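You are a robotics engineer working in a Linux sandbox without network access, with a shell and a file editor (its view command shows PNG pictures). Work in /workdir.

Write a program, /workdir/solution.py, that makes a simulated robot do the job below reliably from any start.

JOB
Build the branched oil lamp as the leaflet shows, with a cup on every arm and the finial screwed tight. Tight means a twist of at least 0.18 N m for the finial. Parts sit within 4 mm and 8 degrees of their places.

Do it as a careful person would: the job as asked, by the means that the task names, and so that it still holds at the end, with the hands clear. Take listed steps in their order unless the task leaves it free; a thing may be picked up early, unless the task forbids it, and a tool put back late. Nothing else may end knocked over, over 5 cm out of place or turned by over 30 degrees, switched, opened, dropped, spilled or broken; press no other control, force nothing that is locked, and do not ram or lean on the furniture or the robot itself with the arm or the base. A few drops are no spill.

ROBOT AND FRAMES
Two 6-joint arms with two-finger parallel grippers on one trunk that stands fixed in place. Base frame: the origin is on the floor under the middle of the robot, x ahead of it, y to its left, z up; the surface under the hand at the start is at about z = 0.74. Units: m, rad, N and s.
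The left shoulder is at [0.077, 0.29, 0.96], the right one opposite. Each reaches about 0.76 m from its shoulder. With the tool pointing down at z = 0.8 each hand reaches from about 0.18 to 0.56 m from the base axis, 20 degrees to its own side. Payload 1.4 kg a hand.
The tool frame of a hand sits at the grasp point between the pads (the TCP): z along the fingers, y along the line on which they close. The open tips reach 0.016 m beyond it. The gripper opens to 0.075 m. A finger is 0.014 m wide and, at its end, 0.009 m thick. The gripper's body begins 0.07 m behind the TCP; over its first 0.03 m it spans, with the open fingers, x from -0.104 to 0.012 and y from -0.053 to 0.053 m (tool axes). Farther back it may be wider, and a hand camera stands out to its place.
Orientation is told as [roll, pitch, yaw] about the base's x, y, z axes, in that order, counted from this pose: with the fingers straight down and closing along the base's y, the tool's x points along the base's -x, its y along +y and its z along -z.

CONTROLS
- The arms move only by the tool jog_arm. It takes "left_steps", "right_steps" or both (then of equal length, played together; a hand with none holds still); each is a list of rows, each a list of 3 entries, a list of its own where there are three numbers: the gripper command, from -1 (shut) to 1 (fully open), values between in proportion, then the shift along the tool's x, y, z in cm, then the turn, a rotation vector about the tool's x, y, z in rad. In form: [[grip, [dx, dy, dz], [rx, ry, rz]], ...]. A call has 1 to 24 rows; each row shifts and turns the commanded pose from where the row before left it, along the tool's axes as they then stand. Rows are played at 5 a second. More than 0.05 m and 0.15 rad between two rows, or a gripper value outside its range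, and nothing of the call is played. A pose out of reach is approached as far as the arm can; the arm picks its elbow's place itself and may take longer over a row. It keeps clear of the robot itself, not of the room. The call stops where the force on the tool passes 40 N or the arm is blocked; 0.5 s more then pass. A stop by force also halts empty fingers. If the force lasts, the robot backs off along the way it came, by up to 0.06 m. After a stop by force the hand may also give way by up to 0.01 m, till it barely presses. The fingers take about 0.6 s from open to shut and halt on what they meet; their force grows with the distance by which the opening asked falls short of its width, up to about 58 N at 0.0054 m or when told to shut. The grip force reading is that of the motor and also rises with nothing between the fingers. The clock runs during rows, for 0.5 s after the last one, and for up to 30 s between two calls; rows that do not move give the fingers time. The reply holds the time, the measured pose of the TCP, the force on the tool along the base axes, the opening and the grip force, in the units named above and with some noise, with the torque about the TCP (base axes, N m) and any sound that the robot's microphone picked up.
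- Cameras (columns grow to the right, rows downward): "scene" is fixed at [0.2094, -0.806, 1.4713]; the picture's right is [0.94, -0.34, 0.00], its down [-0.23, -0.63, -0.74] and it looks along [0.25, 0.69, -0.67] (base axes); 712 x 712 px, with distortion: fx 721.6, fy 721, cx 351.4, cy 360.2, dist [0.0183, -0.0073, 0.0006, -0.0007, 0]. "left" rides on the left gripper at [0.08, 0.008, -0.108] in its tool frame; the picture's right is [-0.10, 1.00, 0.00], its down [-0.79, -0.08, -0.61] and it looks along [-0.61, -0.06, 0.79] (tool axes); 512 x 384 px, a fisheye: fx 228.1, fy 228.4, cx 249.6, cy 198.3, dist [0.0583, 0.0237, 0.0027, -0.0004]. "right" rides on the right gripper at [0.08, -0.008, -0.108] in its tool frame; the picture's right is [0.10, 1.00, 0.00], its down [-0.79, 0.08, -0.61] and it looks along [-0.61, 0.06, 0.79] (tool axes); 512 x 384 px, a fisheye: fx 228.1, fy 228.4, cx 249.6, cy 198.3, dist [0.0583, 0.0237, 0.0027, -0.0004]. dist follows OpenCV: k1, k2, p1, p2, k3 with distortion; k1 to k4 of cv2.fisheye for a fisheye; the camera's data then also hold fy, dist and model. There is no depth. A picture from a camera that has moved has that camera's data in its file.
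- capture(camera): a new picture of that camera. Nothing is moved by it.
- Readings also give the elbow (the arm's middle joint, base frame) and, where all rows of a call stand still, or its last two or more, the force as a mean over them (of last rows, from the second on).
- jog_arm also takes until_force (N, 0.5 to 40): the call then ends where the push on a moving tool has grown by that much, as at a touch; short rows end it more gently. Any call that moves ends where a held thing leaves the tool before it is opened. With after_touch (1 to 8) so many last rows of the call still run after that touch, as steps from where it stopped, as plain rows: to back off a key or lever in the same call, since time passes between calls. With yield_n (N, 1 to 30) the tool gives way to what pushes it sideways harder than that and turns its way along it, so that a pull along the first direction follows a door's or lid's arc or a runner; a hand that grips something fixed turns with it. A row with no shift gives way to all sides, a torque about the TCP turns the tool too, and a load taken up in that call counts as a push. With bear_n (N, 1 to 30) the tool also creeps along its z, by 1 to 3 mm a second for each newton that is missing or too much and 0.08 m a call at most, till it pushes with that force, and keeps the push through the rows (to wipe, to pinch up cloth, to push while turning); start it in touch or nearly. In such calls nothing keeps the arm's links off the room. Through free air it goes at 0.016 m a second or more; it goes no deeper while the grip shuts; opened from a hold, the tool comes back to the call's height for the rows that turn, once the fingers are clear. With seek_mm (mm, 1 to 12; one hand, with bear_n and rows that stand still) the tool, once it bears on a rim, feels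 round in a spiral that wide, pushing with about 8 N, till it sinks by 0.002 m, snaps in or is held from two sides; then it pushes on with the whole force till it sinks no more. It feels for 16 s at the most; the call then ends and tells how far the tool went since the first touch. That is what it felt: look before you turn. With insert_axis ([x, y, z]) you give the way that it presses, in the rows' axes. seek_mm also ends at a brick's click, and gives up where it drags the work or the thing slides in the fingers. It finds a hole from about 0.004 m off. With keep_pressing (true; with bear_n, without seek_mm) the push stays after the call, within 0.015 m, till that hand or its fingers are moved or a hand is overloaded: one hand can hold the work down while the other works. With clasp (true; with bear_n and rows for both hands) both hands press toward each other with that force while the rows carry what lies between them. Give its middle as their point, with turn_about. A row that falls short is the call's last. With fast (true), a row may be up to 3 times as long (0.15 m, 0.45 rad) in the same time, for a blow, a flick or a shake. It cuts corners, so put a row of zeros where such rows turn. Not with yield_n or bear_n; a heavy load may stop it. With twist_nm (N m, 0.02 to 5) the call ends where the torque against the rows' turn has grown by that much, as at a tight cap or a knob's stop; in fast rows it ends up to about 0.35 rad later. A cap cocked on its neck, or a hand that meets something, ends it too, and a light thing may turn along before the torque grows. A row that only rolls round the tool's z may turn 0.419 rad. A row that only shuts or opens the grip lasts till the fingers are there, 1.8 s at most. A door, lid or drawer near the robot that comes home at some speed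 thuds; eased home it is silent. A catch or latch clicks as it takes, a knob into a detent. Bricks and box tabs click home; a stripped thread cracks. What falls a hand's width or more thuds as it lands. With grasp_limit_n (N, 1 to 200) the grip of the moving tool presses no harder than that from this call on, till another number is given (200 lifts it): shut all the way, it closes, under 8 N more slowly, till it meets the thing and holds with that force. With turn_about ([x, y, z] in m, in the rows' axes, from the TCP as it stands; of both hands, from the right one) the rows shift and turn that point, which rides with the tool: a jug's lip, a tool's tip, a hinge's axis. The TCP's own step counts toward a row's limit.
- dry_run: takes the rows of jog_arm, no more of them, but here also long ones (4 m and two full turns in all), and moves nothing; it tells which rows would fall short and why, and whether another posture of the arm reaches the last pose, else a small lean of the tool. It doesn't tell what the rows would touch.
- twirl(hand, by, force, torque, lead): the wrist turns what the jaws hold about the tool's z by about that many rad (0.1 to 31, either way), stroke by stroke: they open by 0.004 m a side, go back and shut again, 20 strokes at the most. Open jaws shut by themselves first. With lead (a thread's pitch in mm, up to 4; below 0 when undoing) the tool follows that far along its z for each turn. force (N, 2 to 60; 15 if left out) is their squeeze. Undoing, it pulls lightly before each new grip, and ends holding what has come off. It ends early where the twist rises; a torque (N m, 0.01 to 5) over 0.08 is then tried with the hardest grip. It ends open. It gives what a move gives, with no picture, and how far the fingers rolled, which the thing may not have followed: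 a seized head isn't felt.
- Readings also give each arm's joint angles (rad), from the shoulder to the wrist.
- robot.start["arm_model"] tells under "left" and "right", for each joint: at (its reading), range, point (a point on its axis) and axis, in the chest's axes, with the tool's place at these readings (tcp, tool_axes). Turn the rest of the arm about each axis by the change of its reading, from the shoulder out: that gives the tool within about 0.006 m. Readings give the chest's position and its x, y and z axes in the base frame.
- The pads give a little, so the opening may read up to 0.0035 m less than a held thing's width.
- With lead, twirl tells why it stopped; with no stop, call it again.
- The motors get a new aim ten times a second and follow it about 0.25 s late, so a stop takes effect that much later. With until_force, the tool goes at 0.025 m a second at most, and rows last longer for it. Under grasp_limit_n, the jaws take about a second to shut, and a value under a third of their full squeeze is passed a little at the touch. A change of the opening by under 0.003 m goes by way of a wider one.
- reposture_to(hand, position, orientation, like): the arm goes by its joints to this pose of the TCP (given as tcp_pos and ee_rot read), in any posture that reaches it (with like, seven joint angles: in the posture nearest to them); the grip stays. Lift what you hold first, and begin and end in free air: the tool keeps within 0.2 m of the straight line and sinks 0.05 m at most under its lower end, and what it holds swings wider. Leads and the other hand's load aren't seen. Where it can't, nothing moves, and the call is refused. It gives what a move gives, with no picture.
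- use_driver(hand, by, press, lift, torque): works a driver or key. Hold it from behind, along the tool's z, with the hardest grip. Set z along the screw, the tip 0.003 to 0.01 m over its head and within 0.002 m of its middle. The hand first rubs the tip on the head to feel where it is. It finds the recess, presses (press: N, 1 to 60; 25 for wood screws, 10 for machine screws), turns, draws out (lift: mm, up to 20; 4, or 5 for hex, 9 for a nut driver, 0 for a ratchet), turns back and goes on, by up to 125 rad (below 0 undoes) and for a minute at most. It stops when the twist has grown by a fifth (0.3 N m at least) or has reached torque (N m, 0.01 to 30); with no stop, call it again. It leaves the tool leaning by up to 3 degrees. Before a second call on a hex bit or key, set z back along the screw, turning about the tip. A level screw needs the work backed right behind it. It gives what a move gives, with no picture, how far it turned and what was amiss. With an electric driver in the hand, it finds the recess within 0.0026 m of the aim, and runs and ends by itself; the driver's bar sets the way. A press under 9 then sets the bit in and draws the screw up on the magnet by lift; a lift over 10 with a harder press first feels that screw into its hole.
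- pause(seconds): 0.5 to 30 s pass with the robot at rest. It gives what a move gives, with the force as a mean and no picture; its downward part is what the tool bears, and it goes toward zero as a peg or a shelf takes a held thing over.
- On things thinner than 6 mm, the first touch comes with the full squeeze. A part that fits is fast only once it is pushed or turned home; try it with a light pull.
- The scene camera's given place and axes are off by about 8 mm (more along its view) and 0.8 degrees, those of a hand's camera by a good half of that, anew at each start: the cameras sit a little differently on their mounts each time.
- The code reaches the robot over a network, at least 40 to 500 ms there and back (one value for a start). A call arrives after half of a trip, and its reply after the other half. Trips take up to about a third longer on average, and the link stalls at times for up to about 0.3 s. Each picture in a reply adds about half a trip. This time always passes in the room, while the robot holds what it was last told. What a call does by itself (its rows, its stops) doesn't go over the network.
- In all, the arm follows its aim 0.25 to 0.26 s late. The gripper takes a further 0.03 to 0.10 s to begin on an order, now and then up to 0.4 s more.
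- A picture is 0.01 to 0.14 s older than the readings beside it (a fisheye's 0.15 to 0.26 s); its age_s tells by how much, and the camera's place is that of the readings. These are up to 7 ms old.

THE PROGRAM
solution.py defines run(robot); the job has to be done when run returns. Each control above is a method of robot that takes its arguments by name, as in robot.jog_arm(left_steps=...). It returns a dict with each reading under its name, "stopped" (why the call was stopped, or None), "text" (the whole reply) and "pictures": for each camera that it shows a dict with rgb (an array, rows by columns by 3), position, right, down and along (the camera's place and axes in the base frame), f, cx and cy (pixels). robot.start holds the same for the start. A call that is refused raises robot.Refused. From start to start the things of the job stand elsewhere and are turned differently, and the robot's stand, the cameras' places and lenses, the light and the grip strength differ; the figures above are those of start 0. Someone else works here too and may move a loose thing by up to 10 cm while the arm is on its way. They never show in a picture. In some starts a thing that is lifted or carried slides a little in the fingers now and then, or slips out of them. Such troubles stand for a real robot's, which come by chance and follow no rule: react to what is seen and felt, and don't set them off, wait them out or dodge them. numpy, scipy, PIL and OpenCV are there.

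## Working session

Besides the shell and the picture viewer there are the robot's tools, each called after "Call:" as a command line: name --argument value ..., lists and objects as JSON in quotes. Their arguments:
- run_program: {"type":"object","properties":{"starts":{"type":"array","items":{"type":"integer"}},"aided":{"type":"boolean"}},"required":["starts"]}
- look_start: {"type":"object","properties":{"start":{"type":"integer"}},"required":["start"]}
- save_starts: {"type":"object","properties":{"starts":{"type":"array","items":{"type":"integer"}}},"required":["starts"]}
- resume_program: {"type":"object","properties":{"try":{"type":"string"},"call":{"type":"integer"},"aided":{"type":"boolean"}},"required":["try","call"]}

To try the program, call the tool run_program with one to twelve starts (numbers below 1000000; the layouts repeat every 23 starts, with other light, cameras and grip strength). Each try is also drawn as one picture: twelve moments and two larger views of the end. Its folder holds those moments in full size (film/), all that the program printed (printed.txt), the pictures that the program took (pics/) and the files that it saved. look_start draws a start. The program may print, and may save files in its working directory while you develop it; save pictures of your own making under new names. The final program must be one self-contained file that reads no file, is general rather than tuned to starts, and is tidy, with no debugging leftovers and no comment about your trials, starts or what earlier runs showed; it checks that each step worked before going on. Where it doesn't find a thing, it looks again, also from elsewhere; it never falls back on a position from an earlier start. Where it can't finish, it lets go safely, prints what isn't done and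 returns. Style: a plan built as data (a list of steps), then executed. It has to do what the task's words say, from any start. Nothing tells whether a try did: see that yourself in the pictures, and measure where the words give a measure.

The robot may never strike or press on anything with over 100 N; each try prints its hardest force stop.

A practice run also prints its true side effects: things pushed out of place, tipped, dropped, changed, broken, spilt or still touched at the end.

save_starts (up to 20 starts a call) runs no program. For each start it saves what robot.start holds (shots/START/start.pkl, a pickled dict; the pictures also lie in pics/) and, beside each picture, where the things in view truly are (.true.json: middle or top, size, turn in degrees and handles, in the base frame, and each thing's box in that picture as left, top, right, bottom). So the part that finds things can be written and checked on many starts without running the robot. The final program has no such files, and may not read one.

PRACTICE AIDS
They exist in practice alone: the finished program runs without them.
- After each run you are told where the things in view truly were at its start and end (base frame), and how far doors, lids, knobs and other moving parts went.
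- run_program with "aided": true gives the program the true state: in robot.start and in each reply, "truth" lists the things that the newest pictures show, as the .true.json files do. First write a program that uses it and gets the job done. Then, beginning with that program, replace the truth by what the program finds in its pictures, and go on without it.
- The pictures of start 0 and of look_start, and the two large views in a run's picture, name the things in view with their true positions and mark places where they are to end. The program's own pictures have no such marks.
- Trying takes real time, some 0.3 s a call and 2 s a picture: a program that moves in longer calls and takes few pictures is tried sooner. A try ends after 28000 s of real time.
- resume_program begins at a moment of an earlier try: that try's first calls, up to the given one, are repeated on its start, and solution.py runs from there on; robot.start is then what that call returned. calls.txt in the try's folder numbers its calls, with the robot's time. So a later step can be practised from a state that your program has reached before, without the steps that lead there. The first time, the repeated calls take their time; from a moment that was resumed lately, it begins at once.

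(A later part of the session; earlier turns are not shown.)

```bash
cd /workdir; cat src/parts.py src/eyes.py src/grasp.py src/bench.py
```

```text
# ---------------------------------------------------------------- the parts (mm; each stands on its origin)

SOCKET = 21.0


def arm_bends(reach):
    return np.array([(0, 6.7), (0.326 * reach, 17.3), (0.62 * reach, 7), (reach - 5.5, 7), (reach - 1.6, 8.6),
                     (reach, 12.5), (reach, 21.5)])


def lamp_arm(reach):
    """An arm; its origin is where the block sits on the hub, and x points to the cup."""
    bends, shape = arm_bends(reach), box(7, 7, (-15.7, 0)) + box(11.2, 11.2, (0, 15.1))
    for a, b in zip(bends, bends[1:]):
        shape += tube(a, b, 3.45)
    seat = turned([(0, 21), (5, 21), (9.4, 22.7), (9.4, 24.5), (2.8, 24.5), (2.8, 32), (0, 32)])
    return (shape + seat.placed(shift(x=reach / 1000))).tidied()


def hub(lobes):
    turns = [pose(spin(2, 2 * np.pi * k / lobes)) for k in range(lobes)]
    lobe = [(26.2, -11.1), (28.2, -10.3), (29.1, -8.2), (29.1, 8.2), (28.2, 10.3), (26.2, 11.1), (11.1, 11.1)]
    corners = np.vstack([lobe[:7 if lobes == 4 else 6] @ T[:2, :2].T for T in turns])
    body = sum((box(58, 22, (0, 18)).placed(T) for T in turns[:lobes // 2]), Shape()).tidied()
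    holes = sum((square_hole(SOCKET, 7.7, 18).placed(T) for T in turns), square_hole(0, 8.9, 18))
    return Shape(body.solids, body.skin, prism_edges(corners, 0, 17.7)) + holes


def rod(side=8.0, taper=195.6, neck=201.8, top=217.6):
    square = np.array([(-1, -1), (1, -1), (1, 1), (-1, 1)]) / 2
    cone = np.vstack([np.c_[square * side, [taper] * 4], np.c_[square * 5.8, [neck] * 4]]) / 1000
    thread = turned([(0, neck), (3.7, neck), (3.7, top - 1.2), (2.7, top), (0, top)])
    return (box(side, side, (23, taper)) + convex(cone) + thread).tidied()


SHAPES = {
    'foot': turned([(0, 0), (73, 0), (73, 7.5), (45, 15), (14, 24), (0, 24)], 0.006),
    'rod': rod(),
    'dish': turned([(0, 0), (47, 0), (58, 6.5), (61.5, 11), (60, 11), (47, 3), (12, 3), (12, 22), (6, 22), (6, 18)], 0.005),
    'short baluster': turned([(0, 0), (12, 0), (12.4, 3.3), (16.7, 9), (17.9, 15), (17, 20), (11.9, 27), (12.3, 30),
                              (6.1, 30), (6.1, 26)]),
    'tall baluster': turned([(0, 0), (12.4, 0), (12.4, 2.7), (9.4, 9), (9.2, 17.5), (13.2, 26), (13.4, 33.3), (9.4, 41.8),
                             (9.2, 51.3), (12.2, 56.4), (12.5, 60), (6.1, 60), (6.1, 56)]),
    'cross hub': hub(4),
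    'straight hub': hub(2),
    'long arm': lamp_arm(85),
    'short arm': lamp_arm(48.6),
    'cup': turned([(0, 0), (9.5, 0), (9.2, 1.8), (7.2, 4.5), (7.6, 8.9), (15.4, 12.3), (19.4, 18.2), (20.5, 26.5),
                   (19.6, 27.8), (18, 22), (8, 13), (0, 12)]),
    'bowl': turned([(0, 0), (12.3, 0), (12.3, 2.3), (9.3, 8), (9.7, 15.7), (22.1, 23), (25.8, 28.1), (26.6, 36.8),
                    (25.4, 36.8), (20, 26), (9.5, 24), (9.5, 36.6), (6.2, 36.6), (6.2, 33)]),
    'finial': turned([(0, 0), (13.4, 0), (13.8, 11.8), (8.7, 16.4), (8.3, 18.1), (11.1, 24.2), (7.6, 33.4), (1.3, 45), (0, 45)]),
}
WEIGHTS = {'foot': 18, 'rod': 1, 'dish': 3, 'short baluster': 1.6, 'tall baluster': 1.4, 'cross hub': 2.6, 'straight hub': 1.6,
           'long arm': 0.65, 'short arm': 0.5, 'cup': 0.65, 'bowl': 1.3, 'finial': 1.2}                      # N
COUNTS = {kind: {'long arm': 4, 'short arm': 2, 'cup': 6}.get(kind, 1) for kind in SHAPES if kind != 'rod'}


# ---------------------------------------------------------------- looking

SURVEY = np.radians([[52, -3, 99, 60, 109, 72], [-3, 8, 101, 50, 109, 82], [-20, 10, 95, 56, 103, 105],
                     [28, 9, 88, 57, 85, -11], [24, 7, 92, 51, 69, -79], [10, -9, 112, 37, 60, -103],
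                     [-18, 1, 110, 47, 61, -103], [-26, 10, 115, 36, 101, -106], [-53, -3, 116, 64, 73, -59],
                     [-46, 7, 112, 37, 67, -87], [-28, -5, 112, 53, 59, -44], [-36, 8, 119, 29, 71, -28]])
PARKED = np.radians([-50, -10, 100, 65, 90, 0])


class Eyes:
    """Takes pictures with the hands' cameras and tells where they were taken from."""

    def __init__(self, robot, hands):
        self.robot, self.hands, self.map = robot, hands, None

    def capture(self, hand):
        picture = self.robot.capture(camera=hand.side)['pictures'][hand.side]
        view = View(picture, hand.lens, hand.place, hand.side)
        view.q, hand.view = hand.q, view
        own = hand.solids(seen=True)
        covered = np.zeros(view.hidden.shape, np.uint8)
        for shape, at in own[:2] + own[4:] + hand.other.solids(seen=True):
            X = apply(inv(view.at) @ at, shape.skin)
            X = X[X[:, 2] > 0.15 * np.linalg.norm(X, axis=1)]
            if len(X) > 2:
                cv2.fillConvexPoly(covered, cv2.convexHull(view.lens.project(X).round().astype(np.int32)), 1)
        view.hidden = cv2.dilate(covered, np.ones((7, 7), np.uint8)) > 0
        return view

    def chart(self, views):
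        """Makes the table's map from first pictures, and learns from them how the arms truly stand."""
        placed = [max(views[:4], key=lambda v: v.table().sum())]
        self.map = TableMap(placed)
        for lap in range(4):
            before = len(placed)
            for view in views + views:
                if view not in placed and self.map.locate(view, wide=True):
                    self.map.add(view)
                    placed.append(view)
            if len(placed) < 4 or (lap > 1 and len(placed) == before):
                break
            self.map.adjust(placed)
            for hand in self.hands:
                hand.linkage.sightings = [v for v in placed if v.side == hand.side]
            calibrate([hand.linkage for hand in self.hands if hand.linkage.sightings])
            placed = [v for hand in self.hands for v in hand.linkage.believable()]
            self.map = TableMap(placed)
            for hand in self.hands:
                for view in views:
                    if view.side == hand.side and view not in placed:
                        view.at = hand.linkage.tool(view.q) @ hand.linkage.mount
        if any(len(hand.linkage.sightings) < 5 for hand in self.hands):
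            raise Trouble('the pictures of the table do not fit together')
        for view in placed:
            view.information = spread(0.4, 0.08)
        for hand in self.hands:
            hand.linkage.sightings = []
        return placed

    def look(self, hand):
        """A new picture; where the table tells its place, the hand's place is corrected too."""
        view = self.glance(hand)
        if self.map.locate(view):
            hand.trust(view)
        return view

    def glance(self, hand):
        """A new picture from where the joints' readings put the camera."""
        view = self.capture(hand)
        view.information = spread(2, 0.4)
        return view

    def viewpoint(self, hand, target, obstacles, blockers, distance, liking, radius=0.03):
        """Joint angles from which the hand's camera sees the target freely, from a direction that is liked."""
        rng, n = hand.rng, 20000
        q = rng.uniform(Q_LOW + 0.15, Q_HIGH - 0.15, (n, 6))
        q[:, :3], q[:, 3] = (0, 0, 1.5), rng.uniform(-1.0, 2.1, n)
        heading = np.arctan2(*(target - shoulder(hand.side))[1::-1])
        q[:, 0] = -SIGN[hand.side] * heading + rng.uniform(-0.7, 0.7, n)
        cameras, span = forward(hand.side, q) @ hand.linkage.mount, distance * (1 + 1.1 * rng.random(n) ** 1.5)
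        rim, pixels = np.minimum(radius / span * 228, 70), rng.uniform((-230, -190), (230, 20), (n, 2))
        framed = (np.linalg.norm(pixels, axis=1) < 255 - rim) & (np.abs(pixels[:, 1] + 85) < 105 - rim)
        framed &= (pixels[:, 1] < -35 - rim) | (np.abs(pixels[:, 0]) > 85 + rim)
        toward = -np.einsum('nij,nj->ni', cameras[:, :3, :3], hand.lens.rays(pixels + (253, 195)))
        cameras[:, :3, 3] = target + span[:, None] * toward
        q, reach = hand.linkage.joints(cameras @ inv(hand.linkage.mount))
        cost = np.log(span / distance) - liking(toward) + 0.5 * np.linalg.norm((q - hand.q) * hand.LEVER, axis=1)
        order = np.nonzero(framed & (reach > 0.12) & (cameras[:, 2, 3] > TABLE + 0.035))[0]
        probes = target + np.vstack([np.zeros(3), 0.25 * radius * np.eye(3), -0.25 * radius * np.eye(3)[:2]])
        for batch in np.array_split(order[np.argsort(cost[order])], 1 + len(order) // 100):
            for k in batch[hand.room(obstacles, q[batch], 0.015, 0.014) > 0.014]:
                if not any(shape.hides(apply(inv(at), probes), apply(inv(at), cameras[k, :3, 3])).any() for shape, at in blockers):
                    yield q[k]


# ---------------------------------------------------------------- ways to hold the parts

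def pinch(centre, axis, width, about=None, firm=True):
    """A line (mm) along which the fingers can close on a part, and an axis about which that line may be turned.

    A firm pinch holds the part well enough to mount it."""
    return np.array(centre) / 1000, unit(axis), width / 1000, about, firm


def arm_pinches(reach):
    pinches, bends = [pinch((0, 0, z), EY, 11.2) for z in (9, 10, 11, 12)], np.insert(arm_bends(reach), 1, 0, 1)
    for a, b in zip(bends[:3], bends[1:]):
        for s in (0.35, 0.5, 0.65):
            pinches.append(pinch(a + s * (b - a), EY, 6.9, unit(b - a), False))
    ends = [((0, 0, -0.3), EZ, 30.8), ((0, 0, -11), EX, 7), ((reach, 0, 25), EX, 18.8), ((reach / 2 - 1, 0, 12), EX, reach + 9)]
    return pinches + [pinch(*end, firm=False) for end in ends if end[2] < 65] * 2


PINCHES = {
    'foot': [pinch((0, 0, z), axis, 8) for z in (50, 65, 80, 110, 165, 185) for axis in (EX, EY)],
    'dish': [pinch((0, 0, 16), EY, 24, EZ)],
    'short baluster': [pinch((0, 0, 15), EY, 35.8, EZ), pinch((0, 0, 15), EZ, 30, firm=False)],
    'tall baluster': [pinch((0, 0, 30), EY, 26.8, EZ), pinch((0, 0, 58), EY, 24.8, EZ), pinch((0, 0, 30), EZ, 60, firm=False)],
    'cross hub': [pinch((0, 0, 10), axis, 58.2) for axis in (EX, EY)] * 2
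    + [pinch(21 * side, EZ, 18, firm=False) for side in (EX, EY, -EX, -EY)],
    'straight hub': [pinch((0, 0, 10), EY, 22.2), pinch((0, 0, 10), EX, 58.2)] * 2
    + [pinch((x, 0, 9), EY, 22.2, firm=False) for x in (-19, 19)],
    'long arm': arm_pinches(85),
    'short arm': arm_pinches(48.6),
    'cup': [pinch((0, 0, 24), EY, 40.6, EZ)] * 3 + [pinch((0, 0, 1), EY, 19, EZ, False)],
    'bowl': [pinch((0, 0, 33), EY, 53, EZ)] * 3 + [pinch((0, 0, 2), EY, 24.6, EZ, False)],
    'finial': [pinch((0, 0, 7), EY, 27.4, EZ)] * 3 + [pinch((0, 0, 24.2), EY, 22.2, EZ, False)],
}


class Grasps:
    """A stack of tool poses on a part, in the part's axes.

    Each has the part's width there, how wide the fingers come, how far beyond the TCP they pinch, a cost, whether it is
    firm, and the pose in which the fingers come: a lying arm may be met askew, for they turn it as they close."""

    def __init__(self, tools, width, opening, depth, cost, firm, start=None):
        self.tools, self.width, self.opening, self.depth, self.cost, self.firm = tools, width, opening, depth, cost, firm
        self.start = tools if start is None else start

    def __len__(self):
        return len(self.width)

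    def __getitem__(self, index):
        return Grasps(*(np.asarray(column)[index] for column in vars(self).values()))

    def repeated(self, count):
        return self[None][np.zeros(count, int)]

    @property
    def pinch(self):
        """The point of the part between the pads."""
        return self.tools[..., :3, 3] + self.tools[..., :3, 2] * np.asarray(self.depth)[..., None]

    def pivoted(self, angle):
        """The grasps after the tool has turned about the line along which the fingers close."""
        R = self.tools[..., :3, :3] @ spin(1, angle)
        tools = pose(R, self.pinch - R[..., 2] * np.asarray(self.depth)[..., None])
        return Grasps(tools, self.width, self.opening, self.depth, self.cost, self.firm)

    @classmethod
    def drawn(cls, kind, rng, firm, place=None, count=40000):
        """Grasps at random on the firm pinches of a part, or on all; given its place, such as clear the table."""
        pinches, columns = [p for p in PINCHES[kind] if p[4] or not firm], []
        n, up = count // len(pinches), EZ if place is None else place[2, :3]
        for centre, axis, width, about, _ in pinches:
            y = np.outer(rng.choice((-1, 1), 5 * n), axis)
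            if about is not None:
                y = Rotation.from_rotvec(np.outer(rng.uniform(0, 2 * np.pi, 5 * n), about)).apply(y)
            y = y[np.argsort(np.abs(y @ up) + 0.05 * rng.random(5 * n))[:n]]
            z = unit(np.cross(y, rng.normal(size=(n, 3)) + 1.2 * np.cross(y, up)))
            if kind == 'finial' and firm:
                z = np.tile(-EZ, (n, 1))
            x, depth, spare = np.cross(y, z), rng.uniform(-0.004, 0.012, n), rng.choice((0.006, 0.01, 0.016), n)
            aside = np.clip(rng.normal(0.003 * (x @ up), 0.002), -0.004, 0.004) * (not firm)
            skew = rng.uniform(-0.75, 0.75, n) * rng.integers(0, 2, n) * ('arm' in kind and about is not None)
            opening = np.minimum(width + spare + 0.025 * np.abs(skew), Hand.OPEN)
            if place is not None:
                above = apply(place, centre)[2] - TABLE + aside * (x @ up) - 0.007 * np.abs(x @ up)
                above -= (opening / 2 + 0.009) * np.abs(y @ up) + rng.uniform(0.0007, 0.003, n)
                depth = np.maximum(depth, 0.016 - above / np.maximum(-z @ up, 1e-3))
            cost = 5000 * (depth - 0.002) ** 2 + 20000 * aside ** 2 + 0.003 / spare + 2 * np.abs(skew)
            cost += 0.6 * firm * np.arccos(np.clip(-z[:, 2], -1, 1)) ** 2
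            tools = pose(np.stack([x, y, z], -1), aside[:, None] * x - depth[:, None] * z)
            start = pose(Rotation.from_rotvec(np.outer(skew, up)).as_matrix(), centre) @ tools
            columns.append((moved(tools, centre), np.full(n, width), opening, depth, cost, np.full(n, firm), start))
        grasps = cls(*map(np.concatenate, zip(*columns)))
        return grasps[grasps.depth < 0.0135]

    def as_held(self, hand):
        """This grasp, as it has turned out in the hand."""
        return Grasps(hand.grasp, self.width, self.opening, apply(inv(hand.grasp), self.pinch)[2], 0.0, self.firm)


def drawn_back(tool, distance):
    return tool @ shift(z=-distance)


# ---------------------------------------------------------------- what is known of the table

UNSEEN = np.vstack([box((250, 650), (-300, 200), (950, 958), 0.02).skin, box((200, 700), 1600, (810, 815), 0.03).skin,
                    box((0, 400), 1600, (0, 5), 0.03).placed(pose(spin(1, -1.08), (0.64, 0, 0.76))).skin])
ASTRAY = turned([(0, 0), (110, 0), (110, 225), (0, 225)], 0.015).skin       # where a lamp that was moved may have its rod
SPOTS = np.array([(x, y, TABLE) for x in (0.36, 0.6) for y in (-0.45, -0.15, 0.15, 0.45)])


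class Bench:
    """The hands, the things on the table, and what stands in the way."""
    LOW, HIGH = np.array([0.12, -0.8, TABLE - 0.0325]), np.array([0.8, 0.8, TABLE + 0.07])

    def __init__(self, robot):
        self.hands = [Hand(robot, side) for side in SIDES]
        self.hands[0].other, self.hands[1].other = self.hands[::-1]
        self.eyes, self.things, self.rng = Eyes(robot, self.hands), [], np.random.default_rng(0)
        self.fixed, self.lamp, self.yaw_known, self.last_seen = Obstacles((UNSEEN, 0)), None, False, []

    def loose(self, kind=None):
        """The parts that are not on the lamp."""
        return [thing for thing in self.things if thing not in self.lamp.family and kind in (None, thing.kind)]

    def mounted(self, kind):
        return [thing for thing in self.lamp.family if thing.kind == kind]

    def held(self):
        return [hand.load for hand in self.hands if hand.load]

    def missing(self):
        return {kind: count - sum(thing.kind == kind for thing in self.things) for kind, count in COUNTS.items()}

    def solids(self, without=()):
        return [thing.solid for thing in self.things if thing not in without]

    def obstacles(self, without=()):
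        obstacles = self.fixed + Obstacles((skin_of(self.solids(without)), 0), (TRUNK, 0.015))
        if self.lamp and self.lamp not in self.things:
            obstacles += Obstacles((skin_of([thing.solid for thing in self.lamp.family]), 0), (apply(self.lamp.at, ASTRAY), 0))
        return obstacles

    def around(self, hand):
        """All that a hand has to keep clear of."""
        return self.obstacles(hand.guests) + Obstacles((skin_of(hand.other.solids()), 0.015))

    def go(self, hand, tool):
        """Brings a hand to a pose through free air; the other hand makes way if it has to."""
        q = hand.linkage.joints(tool)[0]
        crowded = Obstacles((skin_of(hand.other.solids()), 0), table=False).room(hand.solids(q[None]))[0] < 0.025
        if crowded and not hand.other.load or not hand.travel(q, self.around(hand), True):
            self.park(hand.other)
            if not hand.travel(q, self.around(hand), True):
                raise Trouble(f'the {hand.side} hand finds no way')

    def park(self, hand):
        if np.abs(hand.q - PARKED).max() > 0.1:
            hand.travel(PARKED, self.around(hand))

    def watch(self, hand, target, liking, distance=0.13, radius=0.03, avoid=Obstacles()):
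        """A picture of a point from a direction that is liked; none if the hand finds no place for it."""
        obstacles = self.around(hand) + avoid
        blockers = [(shape, at) for shape, at in self.solids() * (radius < 0.1) + hand.other.solids(seen=True) + self.clutter.rack
                    if shape.depth(apply(inv(at), target)) > 0.012]
        for q, _ in zip(self.eyes.viewpoint(hand, target, obstacles, blockers, distance, liking, radius), range(3)):
            if hand.travel(q, obstacles):
                return [self.eyes.look(hand)]
        return []

    def look_round(self, target, bearings, rise, distance, radius):
        """Pictures of a point by the nearer hand, from several bearings about its own."""
        hand = min(self.hands, key=lambda hand: np.linalg.norm(shoulder(hand.side) - target))
        toward, views = unit((shoulder(hand.side) - target) * (1, 1, 0)), []
        self.park(hand.other)
        for bearing in bearings:
            liked = unit(spin(2, bearing) @ toward + rise * EZ)
            views += self.watch(hand, target, lambda directions: 6 * directions @ liked, distance, radius)
        return views

    def survey(self):
        """Looks all over the table, and finds the parts."""
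        views = []
        for hand in self.hands:
            self.park(hand.other)
            views += [self.eyes.capture(hand) for q in SURVEY if hand.travel(q, self.around(hand))]
        self.park(self.hands[-1])
        views = self.eyes.chart(views)
        self.clutter = Clutter(views)
        self.search(views, self.LOW, self.HIGH)

    def search(self, views, low, high):
        """Finds missing parts in a box of space."""
        for thing in Search(views, self.solids(), self.clutter).run(low, high, self.missing()):
            self.clutter.erase(*thing.solid)
            thing.lay(thing.at)
            if thing.kind == 'foot':
                if self.lamp is None:
                    self.lamp = thing
                    Thing('rod', thing.at).put(thing, thing.at, spread(0.2, 0.1))
                self.lamp.lay(pose(self.lamp.at[:3, :3], np.r_[thing.at[:2, 3], TABLE]))
                self.things, self.yaw_known = self.things + self.lamp.family, bool(self.mounted('cross hub'))
                self.align_lamp()
            else:
                self.things.append(thing)
                self.adopt(thing)
        self.clutter.update()
        self.fixed = Obstacles((self.clutter.points, 0.001))

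    def adopt(self, thing):
        """Counts a part that is found well down the rod as mounted."""
        if self.lamp and thing.kind in HEIGHTS:
            rod = self.lamp.guests[0]
            x, y, z = apply(inv(rod.place), thing.middle)
            if np.hypot(x, y) < 0.008 and z < ROD_TOP - 0.02:
                thing.seat = min((seat for _, seat in free_seats(self, thing.kind)), key=lambda seat: gap(rod.place @ seat, thing.at)[1])
                thing.put(rod, rod.place @ thing.seat, SEATED)

    def find_missing(self):
        """Looks for missing parts where they were last seen, and then all over the table."""
        near = self.last_seen or [SPOTS.mean(0)]
        for spot in self.last_seen + sorted(SPOTS, key=lambda spot: np.linalg.norm(spot - near, axis=1).min()):
            if any(self.missing().values()):
                views = self.look_round(spot, (-1.3, -0.5, 0.0, 0.5, 1.3), 1.2, 0.22, 0.1)
                reach = np.array([0.19, 0.19, 1.0])
                self.search(views, np.maximum(spot - reach, self.LOW), np.minimum(spot + reach, self.HIGH))
                if self.lamp in self.things and np.linalg.norm(self.lamp.at[:3, 3] - spot) < 0.15:
                    self.search(views, self.lamp.at[:3, 3] - (0.15, 0.15, 0), self.lamp.at[:3, 3] + (0.15, 0.15, 0.28))
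        self.last_seen = []

    def lose(self, thing):
        """Gives up the belief of where a thing is. The lamp keeps its parts, to be found again as a whole."""
        self.last_seen.append(np.r_[thing.middle[:2], TABLE])
        self.things = [other for other in self.things if other not in thing.family]
        thing.put(None, thing.place, thing.doubt)

    def align_lamp(self):
        """Looks at the lamp from two sides to learn just where it stands, and how its hubs are turned."""
        foot, family, tries = self.lamp, self.lamp.family, []
        views = self.look_round(apply(foot.at, 0.11 * EZ), (-0.7, 0.7), 0.7, 0.19, 0.1)
        start = [thing.at for thing in family]
        for yaw in np.radians(np.arange(0, 360, 10) if self.mounted('cross hub') else [0]):
            foot.at = start[0] @ pose(spin(2, yaw))
            seen = self.refit(family[:2] + [thing for thing in family if 'hub' in thing.kind or thing.kind in HUBS], views, True)
            tries.append((borne_out(sum(seen.values(), [])), [thing.at for thing in family]))
            for thing, at in zip(family, start):
                thing.at = at
        for thing, at in zip(family, max(tries, key=lambda entry: entry[0])[1]):
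            thing.at = at

    def refit(self, things, views, sweep=False, focus=None):
        """Fits things to new pictures, most of all about a point of focus; gives each thing's sightings."""
        seen = {}
        for thing in things:
            for link, _ in thing.chain:
                link.information = getattr(link, 'doubt', link.information)
            others, near = self.solids([thing]) + self.clutter.rack, None if focus is None else apply(inv(thing.place), focus)
            seen[thing] = [Sighting(view, thing.shape, [(view, True)] + thing.chain,
                                    in_the_way(others, view, thing.middle, thing.shape.radius), thing.kind != 'rod', near)
                           for view in views]
        fit(sum(seen.values(), []), SWEPT if sweep else SWEPT[2:], sweep)
        for hand in self.hands:
            if hand.view in views and np.abs(hand.view.q - hand.q).max() < 0.01:
                hand.trust(hand.view)
        return seen

    def confirm(self, thing, views):
        """Fits a thing to new pictures, from more first guesses if it seems to have shifted; tells whether it is there."""
        start, tries = thing.at, []
        doubt = np.linalg.cholesky(np.linalg.inv(thing.doubt))
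        for attempt in range(36):
            thing.at = start @ twist(doubt @ self.rng.normal(0, 1.8 if attempt > 1 else 0, 6))
            sightings = sightings_of(thing, views, self.solids([thing]) + self.clutter.rack, fixed=True)
            thing.information = thing.doubt
            fit(sightings, SWEPT if attempt % 2 else WIDE, attempt % 2)
            tries.append((borne_out(sightings) + 0.1 * (attempt == 0), thing.at, [s.chain[0][0].at for s in sightings]))
            if max(entry[0] for entry in tries) > (0.75 if attempt < 10 else 0.5):
                break
        share, thing.at, cameras = max(tries, key=lambda entry: entry[0])
        before = [view.at for view in views]
        if share > 0.2:
            for view, at in zip(views, cameras):
                if view is not thing.chain[0][0]:
                    view.at = at
            sightings = self.refit([thing], views)[thing]
            if borne_out(sightings) > 0.4 or likeness(sightings) > 0.35:
                return True
        thing.at = start
        for view, at in zip(views, before):
            view.at = at
        return False

    def brass_at(self, thing, views):
        """From one where the pictures show brass all over a thing's place, to minus one; and at how many points."""
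        points, seen = apply(thing.place, thing.shape.probes[0]), []
        screens = self.clutter.rack + [self.clutter.top] + [other.solid for other in self.things if other.kind == 'rod']
        for view in views:
            shown = view.sample(view.clear, points) > 0.9
            for shape, at in screens:
                shown &= ~shape.hides(apply(inv(at), points), apply(inv(at), view.at[:3, 3]))
            seen.extend(view.sample(widened(view.evidence, 2), points[shown]))
        return sum(seen) / (len(seen) + 5), len(seen)

    def gone(self, view):
        """The things on the table that a picture should show, and does not."""
        near = [thing for thing in self.things if thing.host is None and np.linalg.norm(thing.middle - view.at[:3, 3]) < 0.35]
        return [thing for thing in near for brass, count in [self.brass_at(thing, [view])] if count > 40 and brass < -0.3]
```

```bash
cd /workdir; cat src/plan.py
```

```text
# ---------------------------------------------------------------- where the parts belong

ROD_TOP = 0.218
HEIGHTS = {'dish': 0.024, 'short baluster': 0.046, 'cross hub': 0.076, 'tall baluster': 0.094,
           'straight hub': 0.154, 'bowl': 0.172, 'finial': 0.2086}
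HUBS = {'long arm': ('cross hub', 4), 'short arm': ('straight hub', 2)}
REACH = {'long arm': 0.085, 'short arm': 0.0486}


def turns(n):
    return pose(spin(2, np.arange(n) * 2 * np.pi / n))


def lead(kind):
    """How far above its seat a part first meets its host."""
    return ROD_TOP - HEIGHTS[kind] if kind in HEIGHTS else 0.0157 if kind in HUBS else 0.0075


def hover(kind):
    """How far above its host a part is brought through free air."""
    return 0.009 if kind == 'finial' else 0.025


def free_seats(bench, kind):
    """The hosts that have room for a part, and the poses that it may take on them."""
    lamp = bench.lamp.family
    if kind in HEIGHTS:
        return [(lamp[1], shift(z=HEIGHTS[kind]) @ turn) for turn in turns(4 if 'hub' in kind else 72)]
    if kind in HUBS:
        hub = next(thing for thing in lamp if thing.kind == HUBS[kind][0])
        seats = turns(HUBS[kind][1]) @ shift(x=SOCKET / 1000, z=0.018)
        return [(hub, seat) for seat in seats if all(gap(seat, arm.at)[0] > 0.012 for arm in hub.guests)]
    return [(arm, shift(x=REACH[arm.kind], z=0.0245) @ turn) for arm in lamp if arm.kind in HUBS and not arm.guests
            for turn in turns(72)]


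# ---------------------------------------------------------------- choosing grasps

SLACK = 0.007                       # how much wider than a part the fingers open to let it go
STANDOFF = 0.06                     # how far before a grasp the careful moves begin


class Stop:
    """Tool poses, one for each candidate of a plan, where a hand has to stand clear of obstacles.

    Obstacles without a table are given in a part's axes, and only the gripper counts against them."""
    LEAST, ENOUGH = 0.002, 0.008

    def __init__(self, hand, tools, width, obstacles):
        self.hand, self.tools, self.width, self.obstacles = hand, tools, np.minimum(width, Hand.OPEN), obstacles

    def strain(self, index, grace):
        """How awkward the poses are for the arm; infinite where it can't stand."""
        if not self.obstacles.table:
            return 0.0
        tools = self.tools[index]
        q, room = self.hand.rough_joints(tools)
        room = room + 20 * grace
        lowest = (tools[:, 2, :3] @ CORNERS.T).min(1) + tools[:, 2, 3] - np.abs(tools[:, 2, 1]) * self.width[index] / 2
        return np.where((room > 0.08) & (lowest > TABLE), 0.03 / np.maximum(room - 0.04, 0.04)
                        + 0.1 * np.abs(q[:, 4] - np.pi / 2), np.inf)

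    def room(self, index):
        hand, tools, width = self.hand, self.tools[index], self.width[index]
        solids = hand.solids(hand.joints(tools)[0], width) if self.obstacles.table else gripper(hand.side, tools, width)
        return self.obstacles.room(solids, self.ENOUGH, -0.001)


def sift(cost, stops, wanted=10, patience=4000, grace=0.0):
    """The candidates that pass all stops, with that much grace, the best first, and their costs."""
    index = np.nonzero(np.isfinite(cost))[0]
    cost = cost[index]
    for stop in stops:
        cost = cost + stop.strain(index, grace) / np.sqrt(len(stops))
        index, cost = index[np.isfinite(cost)], cost[np.isfinite(cost)]
    room, tried = np.zeros(len(index)), np.arange(min(patience, len(index)))
    ranks = np.argsort(cost)[tried + ((tried / patience) ** 2 * (len(index) - len(tried))).astype(int)]
    for batch in np.split(ranks, [50, 150, 300, 600, 1000, 1500, 2200, 3000]):
        room[batch] = Stop.ENOUGH
        for stop in stops:
            batch = batch[room[batch] > Stop.LEAST]
            if len(batch):
                room[batch] = np.minimum(room[batch], stop.room(index[batch]) + grace)
        if (room > Stop.LEAST).sum() >= 3 * wanted or (room > 0.005).sum() >= wanted:
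            break
    cost = cost + 0.0025 / np.maximum(room, 1e-6)
    passed = np.nonzero(room > Stop.LEAST)[0]
    passed = passed[np.argsort(cost[passed])]
    return index[passed], cost[passed]


class Snug(Stop):
    """The fingers on a part, or drawn back from it: they may come as close as they like, but must not touch."""

    def __init__(self, hand, thing, grasps, back=0.0):
        skin = apply(inv(thing.place), skin_of([member.solid for member in thing.family]))
        super().__init__(hand, drawn_back(grasps.tools, back), grasps.width + (SLACK - 0.002 if back else 0.002),
                         Obstacles((skin, 0), table=False))

    def room(self, index):
        room = self.obstacles.room(gripper(self.hand.side, self.tools[index], self.width[index]), 0.001, -0.003) + 0.0005
        return np.where(room > 0, self.ENOUGH, self.LEAST + room)


def taking(bench, hand, thing, grasps, grace=0.0):
    """The stops of a hand that takes a part from where it is; with grace, it may come that much closer to things."""
    tools, obstacles = thing.place @ grasps.start, bench.obstacles().wider(-grace)
    return [Stop(hand, drawn_back(tools, back), grasps.opening, obstacles) for back in (0, STANDOFF, 0.025)] + [
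        Snug(hand, thing, grasps), Stop(hand, moved(tools, 0.04 * EZ), grasps.width, bench.obstacles(thing.family))]


class Mount:
    """How parts get mounted: with which grasps, on which seats, and let go how far above them.

    Once a part is on the rod, the hand may pivot about its pads, so that the rod passes the gripper's body."""
    PIVOT_HEIGHT = 0.16

    def __init__(self, hand, kind, grasps, hosts, seats, drop, pivot):
        self.hand, self.kind, self.grasps, self.hosts, self.seats = hand, kind, grasps, hosts, seats
        self.drop, self.pivot, self.cost = drop, pivot, grasps.cost + 25 * drop + 0.4 * (pivot != 0) + 0.3 * np.abs(pivot)

    def __getitem__(self, k):
        return Mount(self.hand, self.kind, self.grasps[k], *(np.asarray(a)[k] for a in (self.hosts, self.seats, self.drop, self.pivot)))

    @classmethod
    def drawn(cls, bench, hand, kind, grasps):
        hosts, seats = map(np.array, zip(*free_seats(bench, kind)))
        rng, n, low = bench.rng, len(grasps), HEIGHTS.get(kind, 1) < 0.1
        which = rng.integers(0, len(seats), n)
        drop = low * np.maximum(rng.uniform(-0.03, 0.04, n), 0)
        lean = np.arctan2(-grasps.tools[:, 2, 0], -grasps.tools[:, 2, 2])
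        pivot = low * (rng.random(n) < 0.7) * (lean - rng.uniform(0.98, 1.25, n))
        return cls(hand, kind, grasps, hosts[which], seats[which], drop, pivot)

    @property
    def turning(self):
        """The height over its seat at which the hand pivots about the part."""
        return np.maximum(self.PIVOT_HEIGHT - HEIGHTS.get(self.kind, 1) - self.grasps.pinch[..., 2], self.drop)

    def aim(self, height, turn=np.eye(4)):
        """The tool's pose with the held part at a height over its seat."""
        return moved(self.hosts.place @ self.seats, height * EZ) @ turn @ self.hand.grasp

    @property
    def height(self):
        """How far the held part is above its seat."""
        return (self.hand.tool - self.aim(0))[2, 3]

    @property
    def mouth(self):
        """Where the part first meets its host."""
        return (self.hosts.place @ self.seats)[:3, 3] + lead(self.kind) * (self.kind not in HUBS) * EZ

    def path(self):
        """Points all over the arm and the part, wherever they go while it is mounted."""
        tools = [stop.tools[0] for stop in self[None].stops(self.hand.load, None) if type(stop) is Stop]
        return skin_of([solid for q in self.hand.joints(np.array(tools))[0] for solid in self.hand.bulk(q)])

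    def stops(self, thing, obstacles):
        places = {host: host.place for host in set(self.hosts)}
        seats, hand, grasps = np.reshape([places[host] for host in self.hosts], (-1, 4, 4)) @ self.seats, self.hand, self.grasps
        after, turning = grasps.pivoted(self.pivot), self.turning

        def stop(grasps, height, back=0.0, slack=0.0):
            tools = drawn_back(moved(seats, np.multiply.outer(height, EZ)) @ grasps.tools, back)
            return Stop(hand, tools, grasps.width + slack, obstacles)

        stops = [stop(after, self.drop, slack=SLACK), stop(grasps, lead(self.kind) + hover(self.kind))]
        if self.kind != 'finial':
            stops += [stop(grasps, turning), stop(after, turning), stop(after, (turning + self.drop) / 2),
                      stop(after, self.drop, 0.02, SLACK), stop(after, self.drop, 0.045, SLACK)]
        return stops + [Snug(hand, thing, after, back) for back in (0, 0.012, 0.024)]


def plan_mounts(bench, hand, thing, grasps, stops=(), wanted=10):
    """Ways to mount a part with some of these grasps, which also pass some more stops; the best first."""
    mounts = Mount.drawn(bench, hand, thing.kind, grasps)
    stops = mounts.stops(thing, bench.obstacles([thing])) + list(stops)
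    index, mounts.cost = sift(mounts.cost, stops, wanted, grace=0.0025 * (thing.host is hand))
    return [(cost, mounts[k]) for k, cost in zip(index, mounts.cost)]


def plan_direct(bench, hand, thing):
    """Ways for one hand to mount a part, after picking it up if it has not yet."""
    if thing.host is hand:
        return plan_mounts(bench, hand, thing, hand.hold.as_held(hand).repeated(4000)) if hand.hold.firm else []
    grasps = Grasps.drawn(thing.kind, bench.rng, True, thing.place)
    return plan_mounts(bench, hand, thing, grasps, taking(bench, hand, thing, grasps))


class Laden(Stop):
    """A stop at which the part in the hand has to be clear of the obstacles too."""

    def __init__(self, hand, thing, places, grasps, obstacles):
        super().__init__(hand, places @ grasps.tools, grasps.width, obstacles)
        self.places, self.shape = places, thing.shape

    def room(self, index):
        cargo = self.obstacles.room([(self.shape, self.places[index])], self.ENOUGH + 0.004, self.LEAST)
        return np.minimum(super().room(index), cargo - 0.004)


def any_grasps(bench, hand, thing, grace=0.0):
    """Grasps by which a part can be lifted, or the one by which it is held; and the stops on the way to them."""
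    if thing.host is hand:
        return hand.hold.as_held(hand).repeated(1), []
    grasps = Grasps.drawn(thing.kind, bench.rng, False, thing.place, 80000)
    return grasps, taking(bench, hand, thing, grasps, grace)


def plan_pass(bench, giver, thing):
    """A way to pass a part to the other hand, which can then mount it: the two grasps and the part's place in the air."""
    gives, stops = any_grasps(bench, giver, thing)
    if stops and not len(sift(gives.cost, stops, 1, 1500)[0]):
        return None
    mounts = plan_mounts(bench, giver.other, thing, Grasps.drawn(thing.kind, bench.rng, True), wanted=5)
    for take in [way.grasps for _, way in mounts[:1] + mounts[1::4][:2 if stops else 8]]:
        bulk = [solid for back in (0, 0.015, 0.03, STANDOFF) for width in (take.width, take.opening)
                for solid in gripper(giver.other.side, drawn_back(take.tools, back), width)]
        near = Obstacles((skin_of(bulk), 0.002 if stops else 0.0), table=False)
        apart = [Stop(giver, drawn_back(gives.tools, back), gives.width + SLACK, near) for back in (0, 0.015, 0.04)]
        for k in sift(gives.cost, apart[:1] + stops + apart[1:], 4, 1500)[0][:9:3]:
            place = meeting(bench, giver, thing, gives[k], take)
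            if place is not None:
                return gives[k], take, place
    return None


def meeting(bench, giver, thing, give, take, n=100000):
    """The best place at which both hands can hold a part at once, if there is one."""
    rng, taker, obstacles = bench.rng, giver.other, bench.obstacles([thing]).wider(0.012)
    R, middles = Rotation.random(n, rng).as_matrix(), rng.uniform((0.26, -0.12, 0.07), (0.54, 0.3, 0.3), (n, 3))
    places = pose(R, middles + TABLE * EZ - R @ thing.shape.middle)
    places = places[taker.rough_joints(places @ take.tools)[1] > 0.12]
    places = places[giver.rough_joints(places @ give.tools)[1] > 0.12]
    stops = [Stop(hand, drawn_back(places @ grasp.tools, back), np.full(len(places), grasp.opening), obstacles)
             for hand, grasp, back in ((taker, take, 0), (giver, give, 0.05), (taker, take, STANDOFF))]
    stops.append(Laden(giver, thing, places, give.repeated(len(places)), obstacles))
    for place in places[sift(3 * places[:, 2, 3], stops, 8, 600)[0]]:
        q = {hand: hand.joints(place @ grasp.tools)[0] for hand, grasp in ((giver, give), (taker, take))}
        limbs = {hand: Obstacles((skin_of(hand.solids(q[hand])), 0), table=False) for hand in q}
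        if all(limbs[hand.other].room(hand.solids(q[hand][None])[-len(LIMBS):])[0] > 0.02 for hand in q):
            return place
    return None


# ---------------------------------------------------------------- making room

SWAY = 0.02 * EY                    # how far the lamp slides to and fro while it is turned


def workplace(bench):
    """Where the lamp is best built: the right hand reaches all its seats there, and the left hand the cups'."""
    shape, at = bench.clutter.top
    spots = np.c_[np.arange(0.36, 0.5, 0.002), np.full(70, -0.11), np.full(70, TABLE)]
    rims = spots[:, None] + 0.074 * spin(2, np.arange(12) * np.pi / 6)[:, :, 0] - 0.02 * EZ
    return spots[(shape.depth(apply(inv(at), rims)) < 0).all(1).argmax()]


def lamp_zones(bench):
    """The room that the lamp needs, round the workplace and on its way there: lines on the table, and their radii."""
    return [(workplace(bench), workplace(bench), 0.115), (bench.lamp.at[:3, 3], workplace(bench), 0.088)]


def approach_zone(thing):
    """The room that the nearer hand needs to get at a part."""
    toward = min((shoulder(side) - thing.middle for side in SIDES), key=np.linalg.norm)
    return thing.middle, thing.middle + 0.3 * toward, 0.075


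def leeway(zones, points):
    """How far the points lie outside these zones."""
    distances = []
    for start, end, radius in zones:
        way, offsets = (end - start)[:2], (points - start)[..., :2]
        along = np.clip(offsets @ way / (way @ way + 1e-9), 0, 1)
        distances.append(np.linalg.norm(offsets - along[..., None] * way, axis=-1) - radius)
    return np.min(distances, 0)


def free_spots(bench, thing, zones, count):
    """Spots on the table, outside the zones, that have room for a part and are handy for its hand; and their costs.

    Arms reach the right hand by way of the left one; cups may wait on either side till the lamp has arms."""
    rng, (top, at), radius = bench.rng, bench.clutter.top, thing.shape.radius
    waits = thing.kind == 'cup' and not bench.mounted('long arm')
    sides = SIDES[:1] if thing.kind in HUBS else SIDES if waits else SIDES[1:]
    spots = rng.uniform((0.2, -0.62, TABLE), (0.62, 0.62, TABLE), (20000, 3))
    others = np.vstack([skin_of(bench.solids([thing])), bench.clutter.points])
    free = cKDTree(others[:, :2]).query(spots[:, :2])[0] - radius
    edge = (top.skin[:, :2].max(0) - np.abs(apply(inv(at), spots)[:, :2])).min(1) - radius
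    aside = leeway(zones, spots) - radius
    far = np.min([np.abs(np.linalg.norm((spots - shoulder(side))[:, :2], axis=1) - 0.34) for side in sides], 0)
    cost = 12 * np.maximum(far - 0.06, 0) + 25 * np.maximum(0.05 - free, 0) + 15 * np.maximum(0.06 - aside, 0)
    cost += np.linalg.norm(spots - thing.middle, axis=1) + 20 * np.maximum(0.04 - edge, 0)
    cost += 100 * ((free < 0.008) | (edge < 0.005) | (aside < 0.01))
    chosen = np.argsort(cost)[(max((cost < 100).sum(), 50) * rng.random(count) ** 3).astype(int)]
    return spots[chosen], cost[chosen]


def resting_places(bench, thing, zones, grasps):
    """Free places on the table for a part in these grasps: their poses, leans and costs.

    An arm is laid on its side, or leant over so far that it lies down by itself; the other parts stand.
    At need, a part that is in hand is set down just as it hangs in the fingers."""
    rng, shape, count = bench.rng, thing.shape, len(grasps)
    (spots, cost), yaws = free_spots(bench, thing, zones, count), spin(2, rng.uniform(-np.pi, np.pi, count))
    R, leans = yaws.copy(), np.zeros(count)
    if thing.kind in HUBS:
        side, leans = rng.integers(0, 2, count), np.maximum(rng.uniform(-0.8, 0.9, count), 0)
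        R = R @ np.array([swing(down, -EZ) for down in shape.rests[:2]])[side]
        R = R @ spin(0, np.sign(shape.rests[side, 1]) * leans)
    anyhow = (rng.random(count) < 0.1) & bool(thing.host)
    R[anyhow] = (yaws @ DOWN @ inv(grasps.tools)[:, :3, :3])[anyhow]
    p, lift = spots - R @ shape.middle, anyhow * rng.uniform(0, 0.02, count)
    p[:, 2] = TABLE + lift - (R[:, 2] @ shape.skin[ConvexHull(shape.skin).vertices].T).min(1)
    return pose(R, p), leans * ~anyhow, cost + np.where(anyhow, 5 + 100 * lift, leans)


def plan_stagings(bench, hand, thing, zones, grace=0.0):
    """Ways for a hand to put a part somewhere handier: cost, grasp, place, and how far it leans there."""
    (grasps, stops), obstacles = any_grasps(bench, hand, thing, grace), bench.obstacles([thing])
    index, cost = sift(grasps.cost, stops, 30) if stops else ([0], np.zeros(1))
    if not len(index):
        return []
    which = bench.rng.integers(0, len(index), 30000)
    grasps = grasps[index][which]
    places, leans, extra = resting_places(bench, thing, zones, grasps)
    stops = [Stop(hand, drawn_back(moved(places, 0.002 * EZ) @ grasps.tools, back), grasps.width + SLACK, obstacles)
             for back in (0, 0.045)] + [Laden(hand, thing, moved(places, 0.03 * EZ), grasps, obstacles)]
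    return [(c, grasps[k], places[k], leans[k]) for k, c in zip(*sift(cost[which] + extra, stops, 5))]


def askew(place):
    """How far the lamp is turned from standing with its arms crosswise to the robot, as the hands reach them best."""
    return np.abs(wrap(4 * np.arctan2(place[..., 1, 0], place[..., 0, 0]) - np.pi)) / 4


def plan_slides(bench, hand):
    """Ways for a hand to slide the lamp to the workplace by its rod: cost, grasp and the place where it ends."""
    foot, obstacles = bench.lamp, bench.obstacles(bench.lamp.family)
    grasps = Grasps.drawn('foot', bench.rng, True, foot.at)
    turn = bench.rng.uniform(-0.8, 0.8, len(grasps))
    ends = pose(spin(2, turn) @ foot.at[:3, :3], workplace(bench))
    halfway = pose(spin(2, turn / 2) @ foot.at[:3, :3], (foot.at[:3, 3] + workplace(bench)) / 2)
    stops = taking(bench, hand, foot, grasps) + [
        Stop(hand, drawn_back(places @ grasps.tools, back), grasps.width + SLACK, obstacles.wider(0.006))
        for places, back in ((ends, 0), (ends, 0.045), (halfway, 0), (moved(ends, SWAY), 0), (moved(ends, -SWAY), 0))]
    cost = grasps.cost + 25 * grasps.pinch[:, 2] + 0.3 * np.abs(turn) + 10 * askew(ends) ** 2
    return [(c, grasps[k], ends[k]) for k, c in zip(*sift(cost, stops, 5))]
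```

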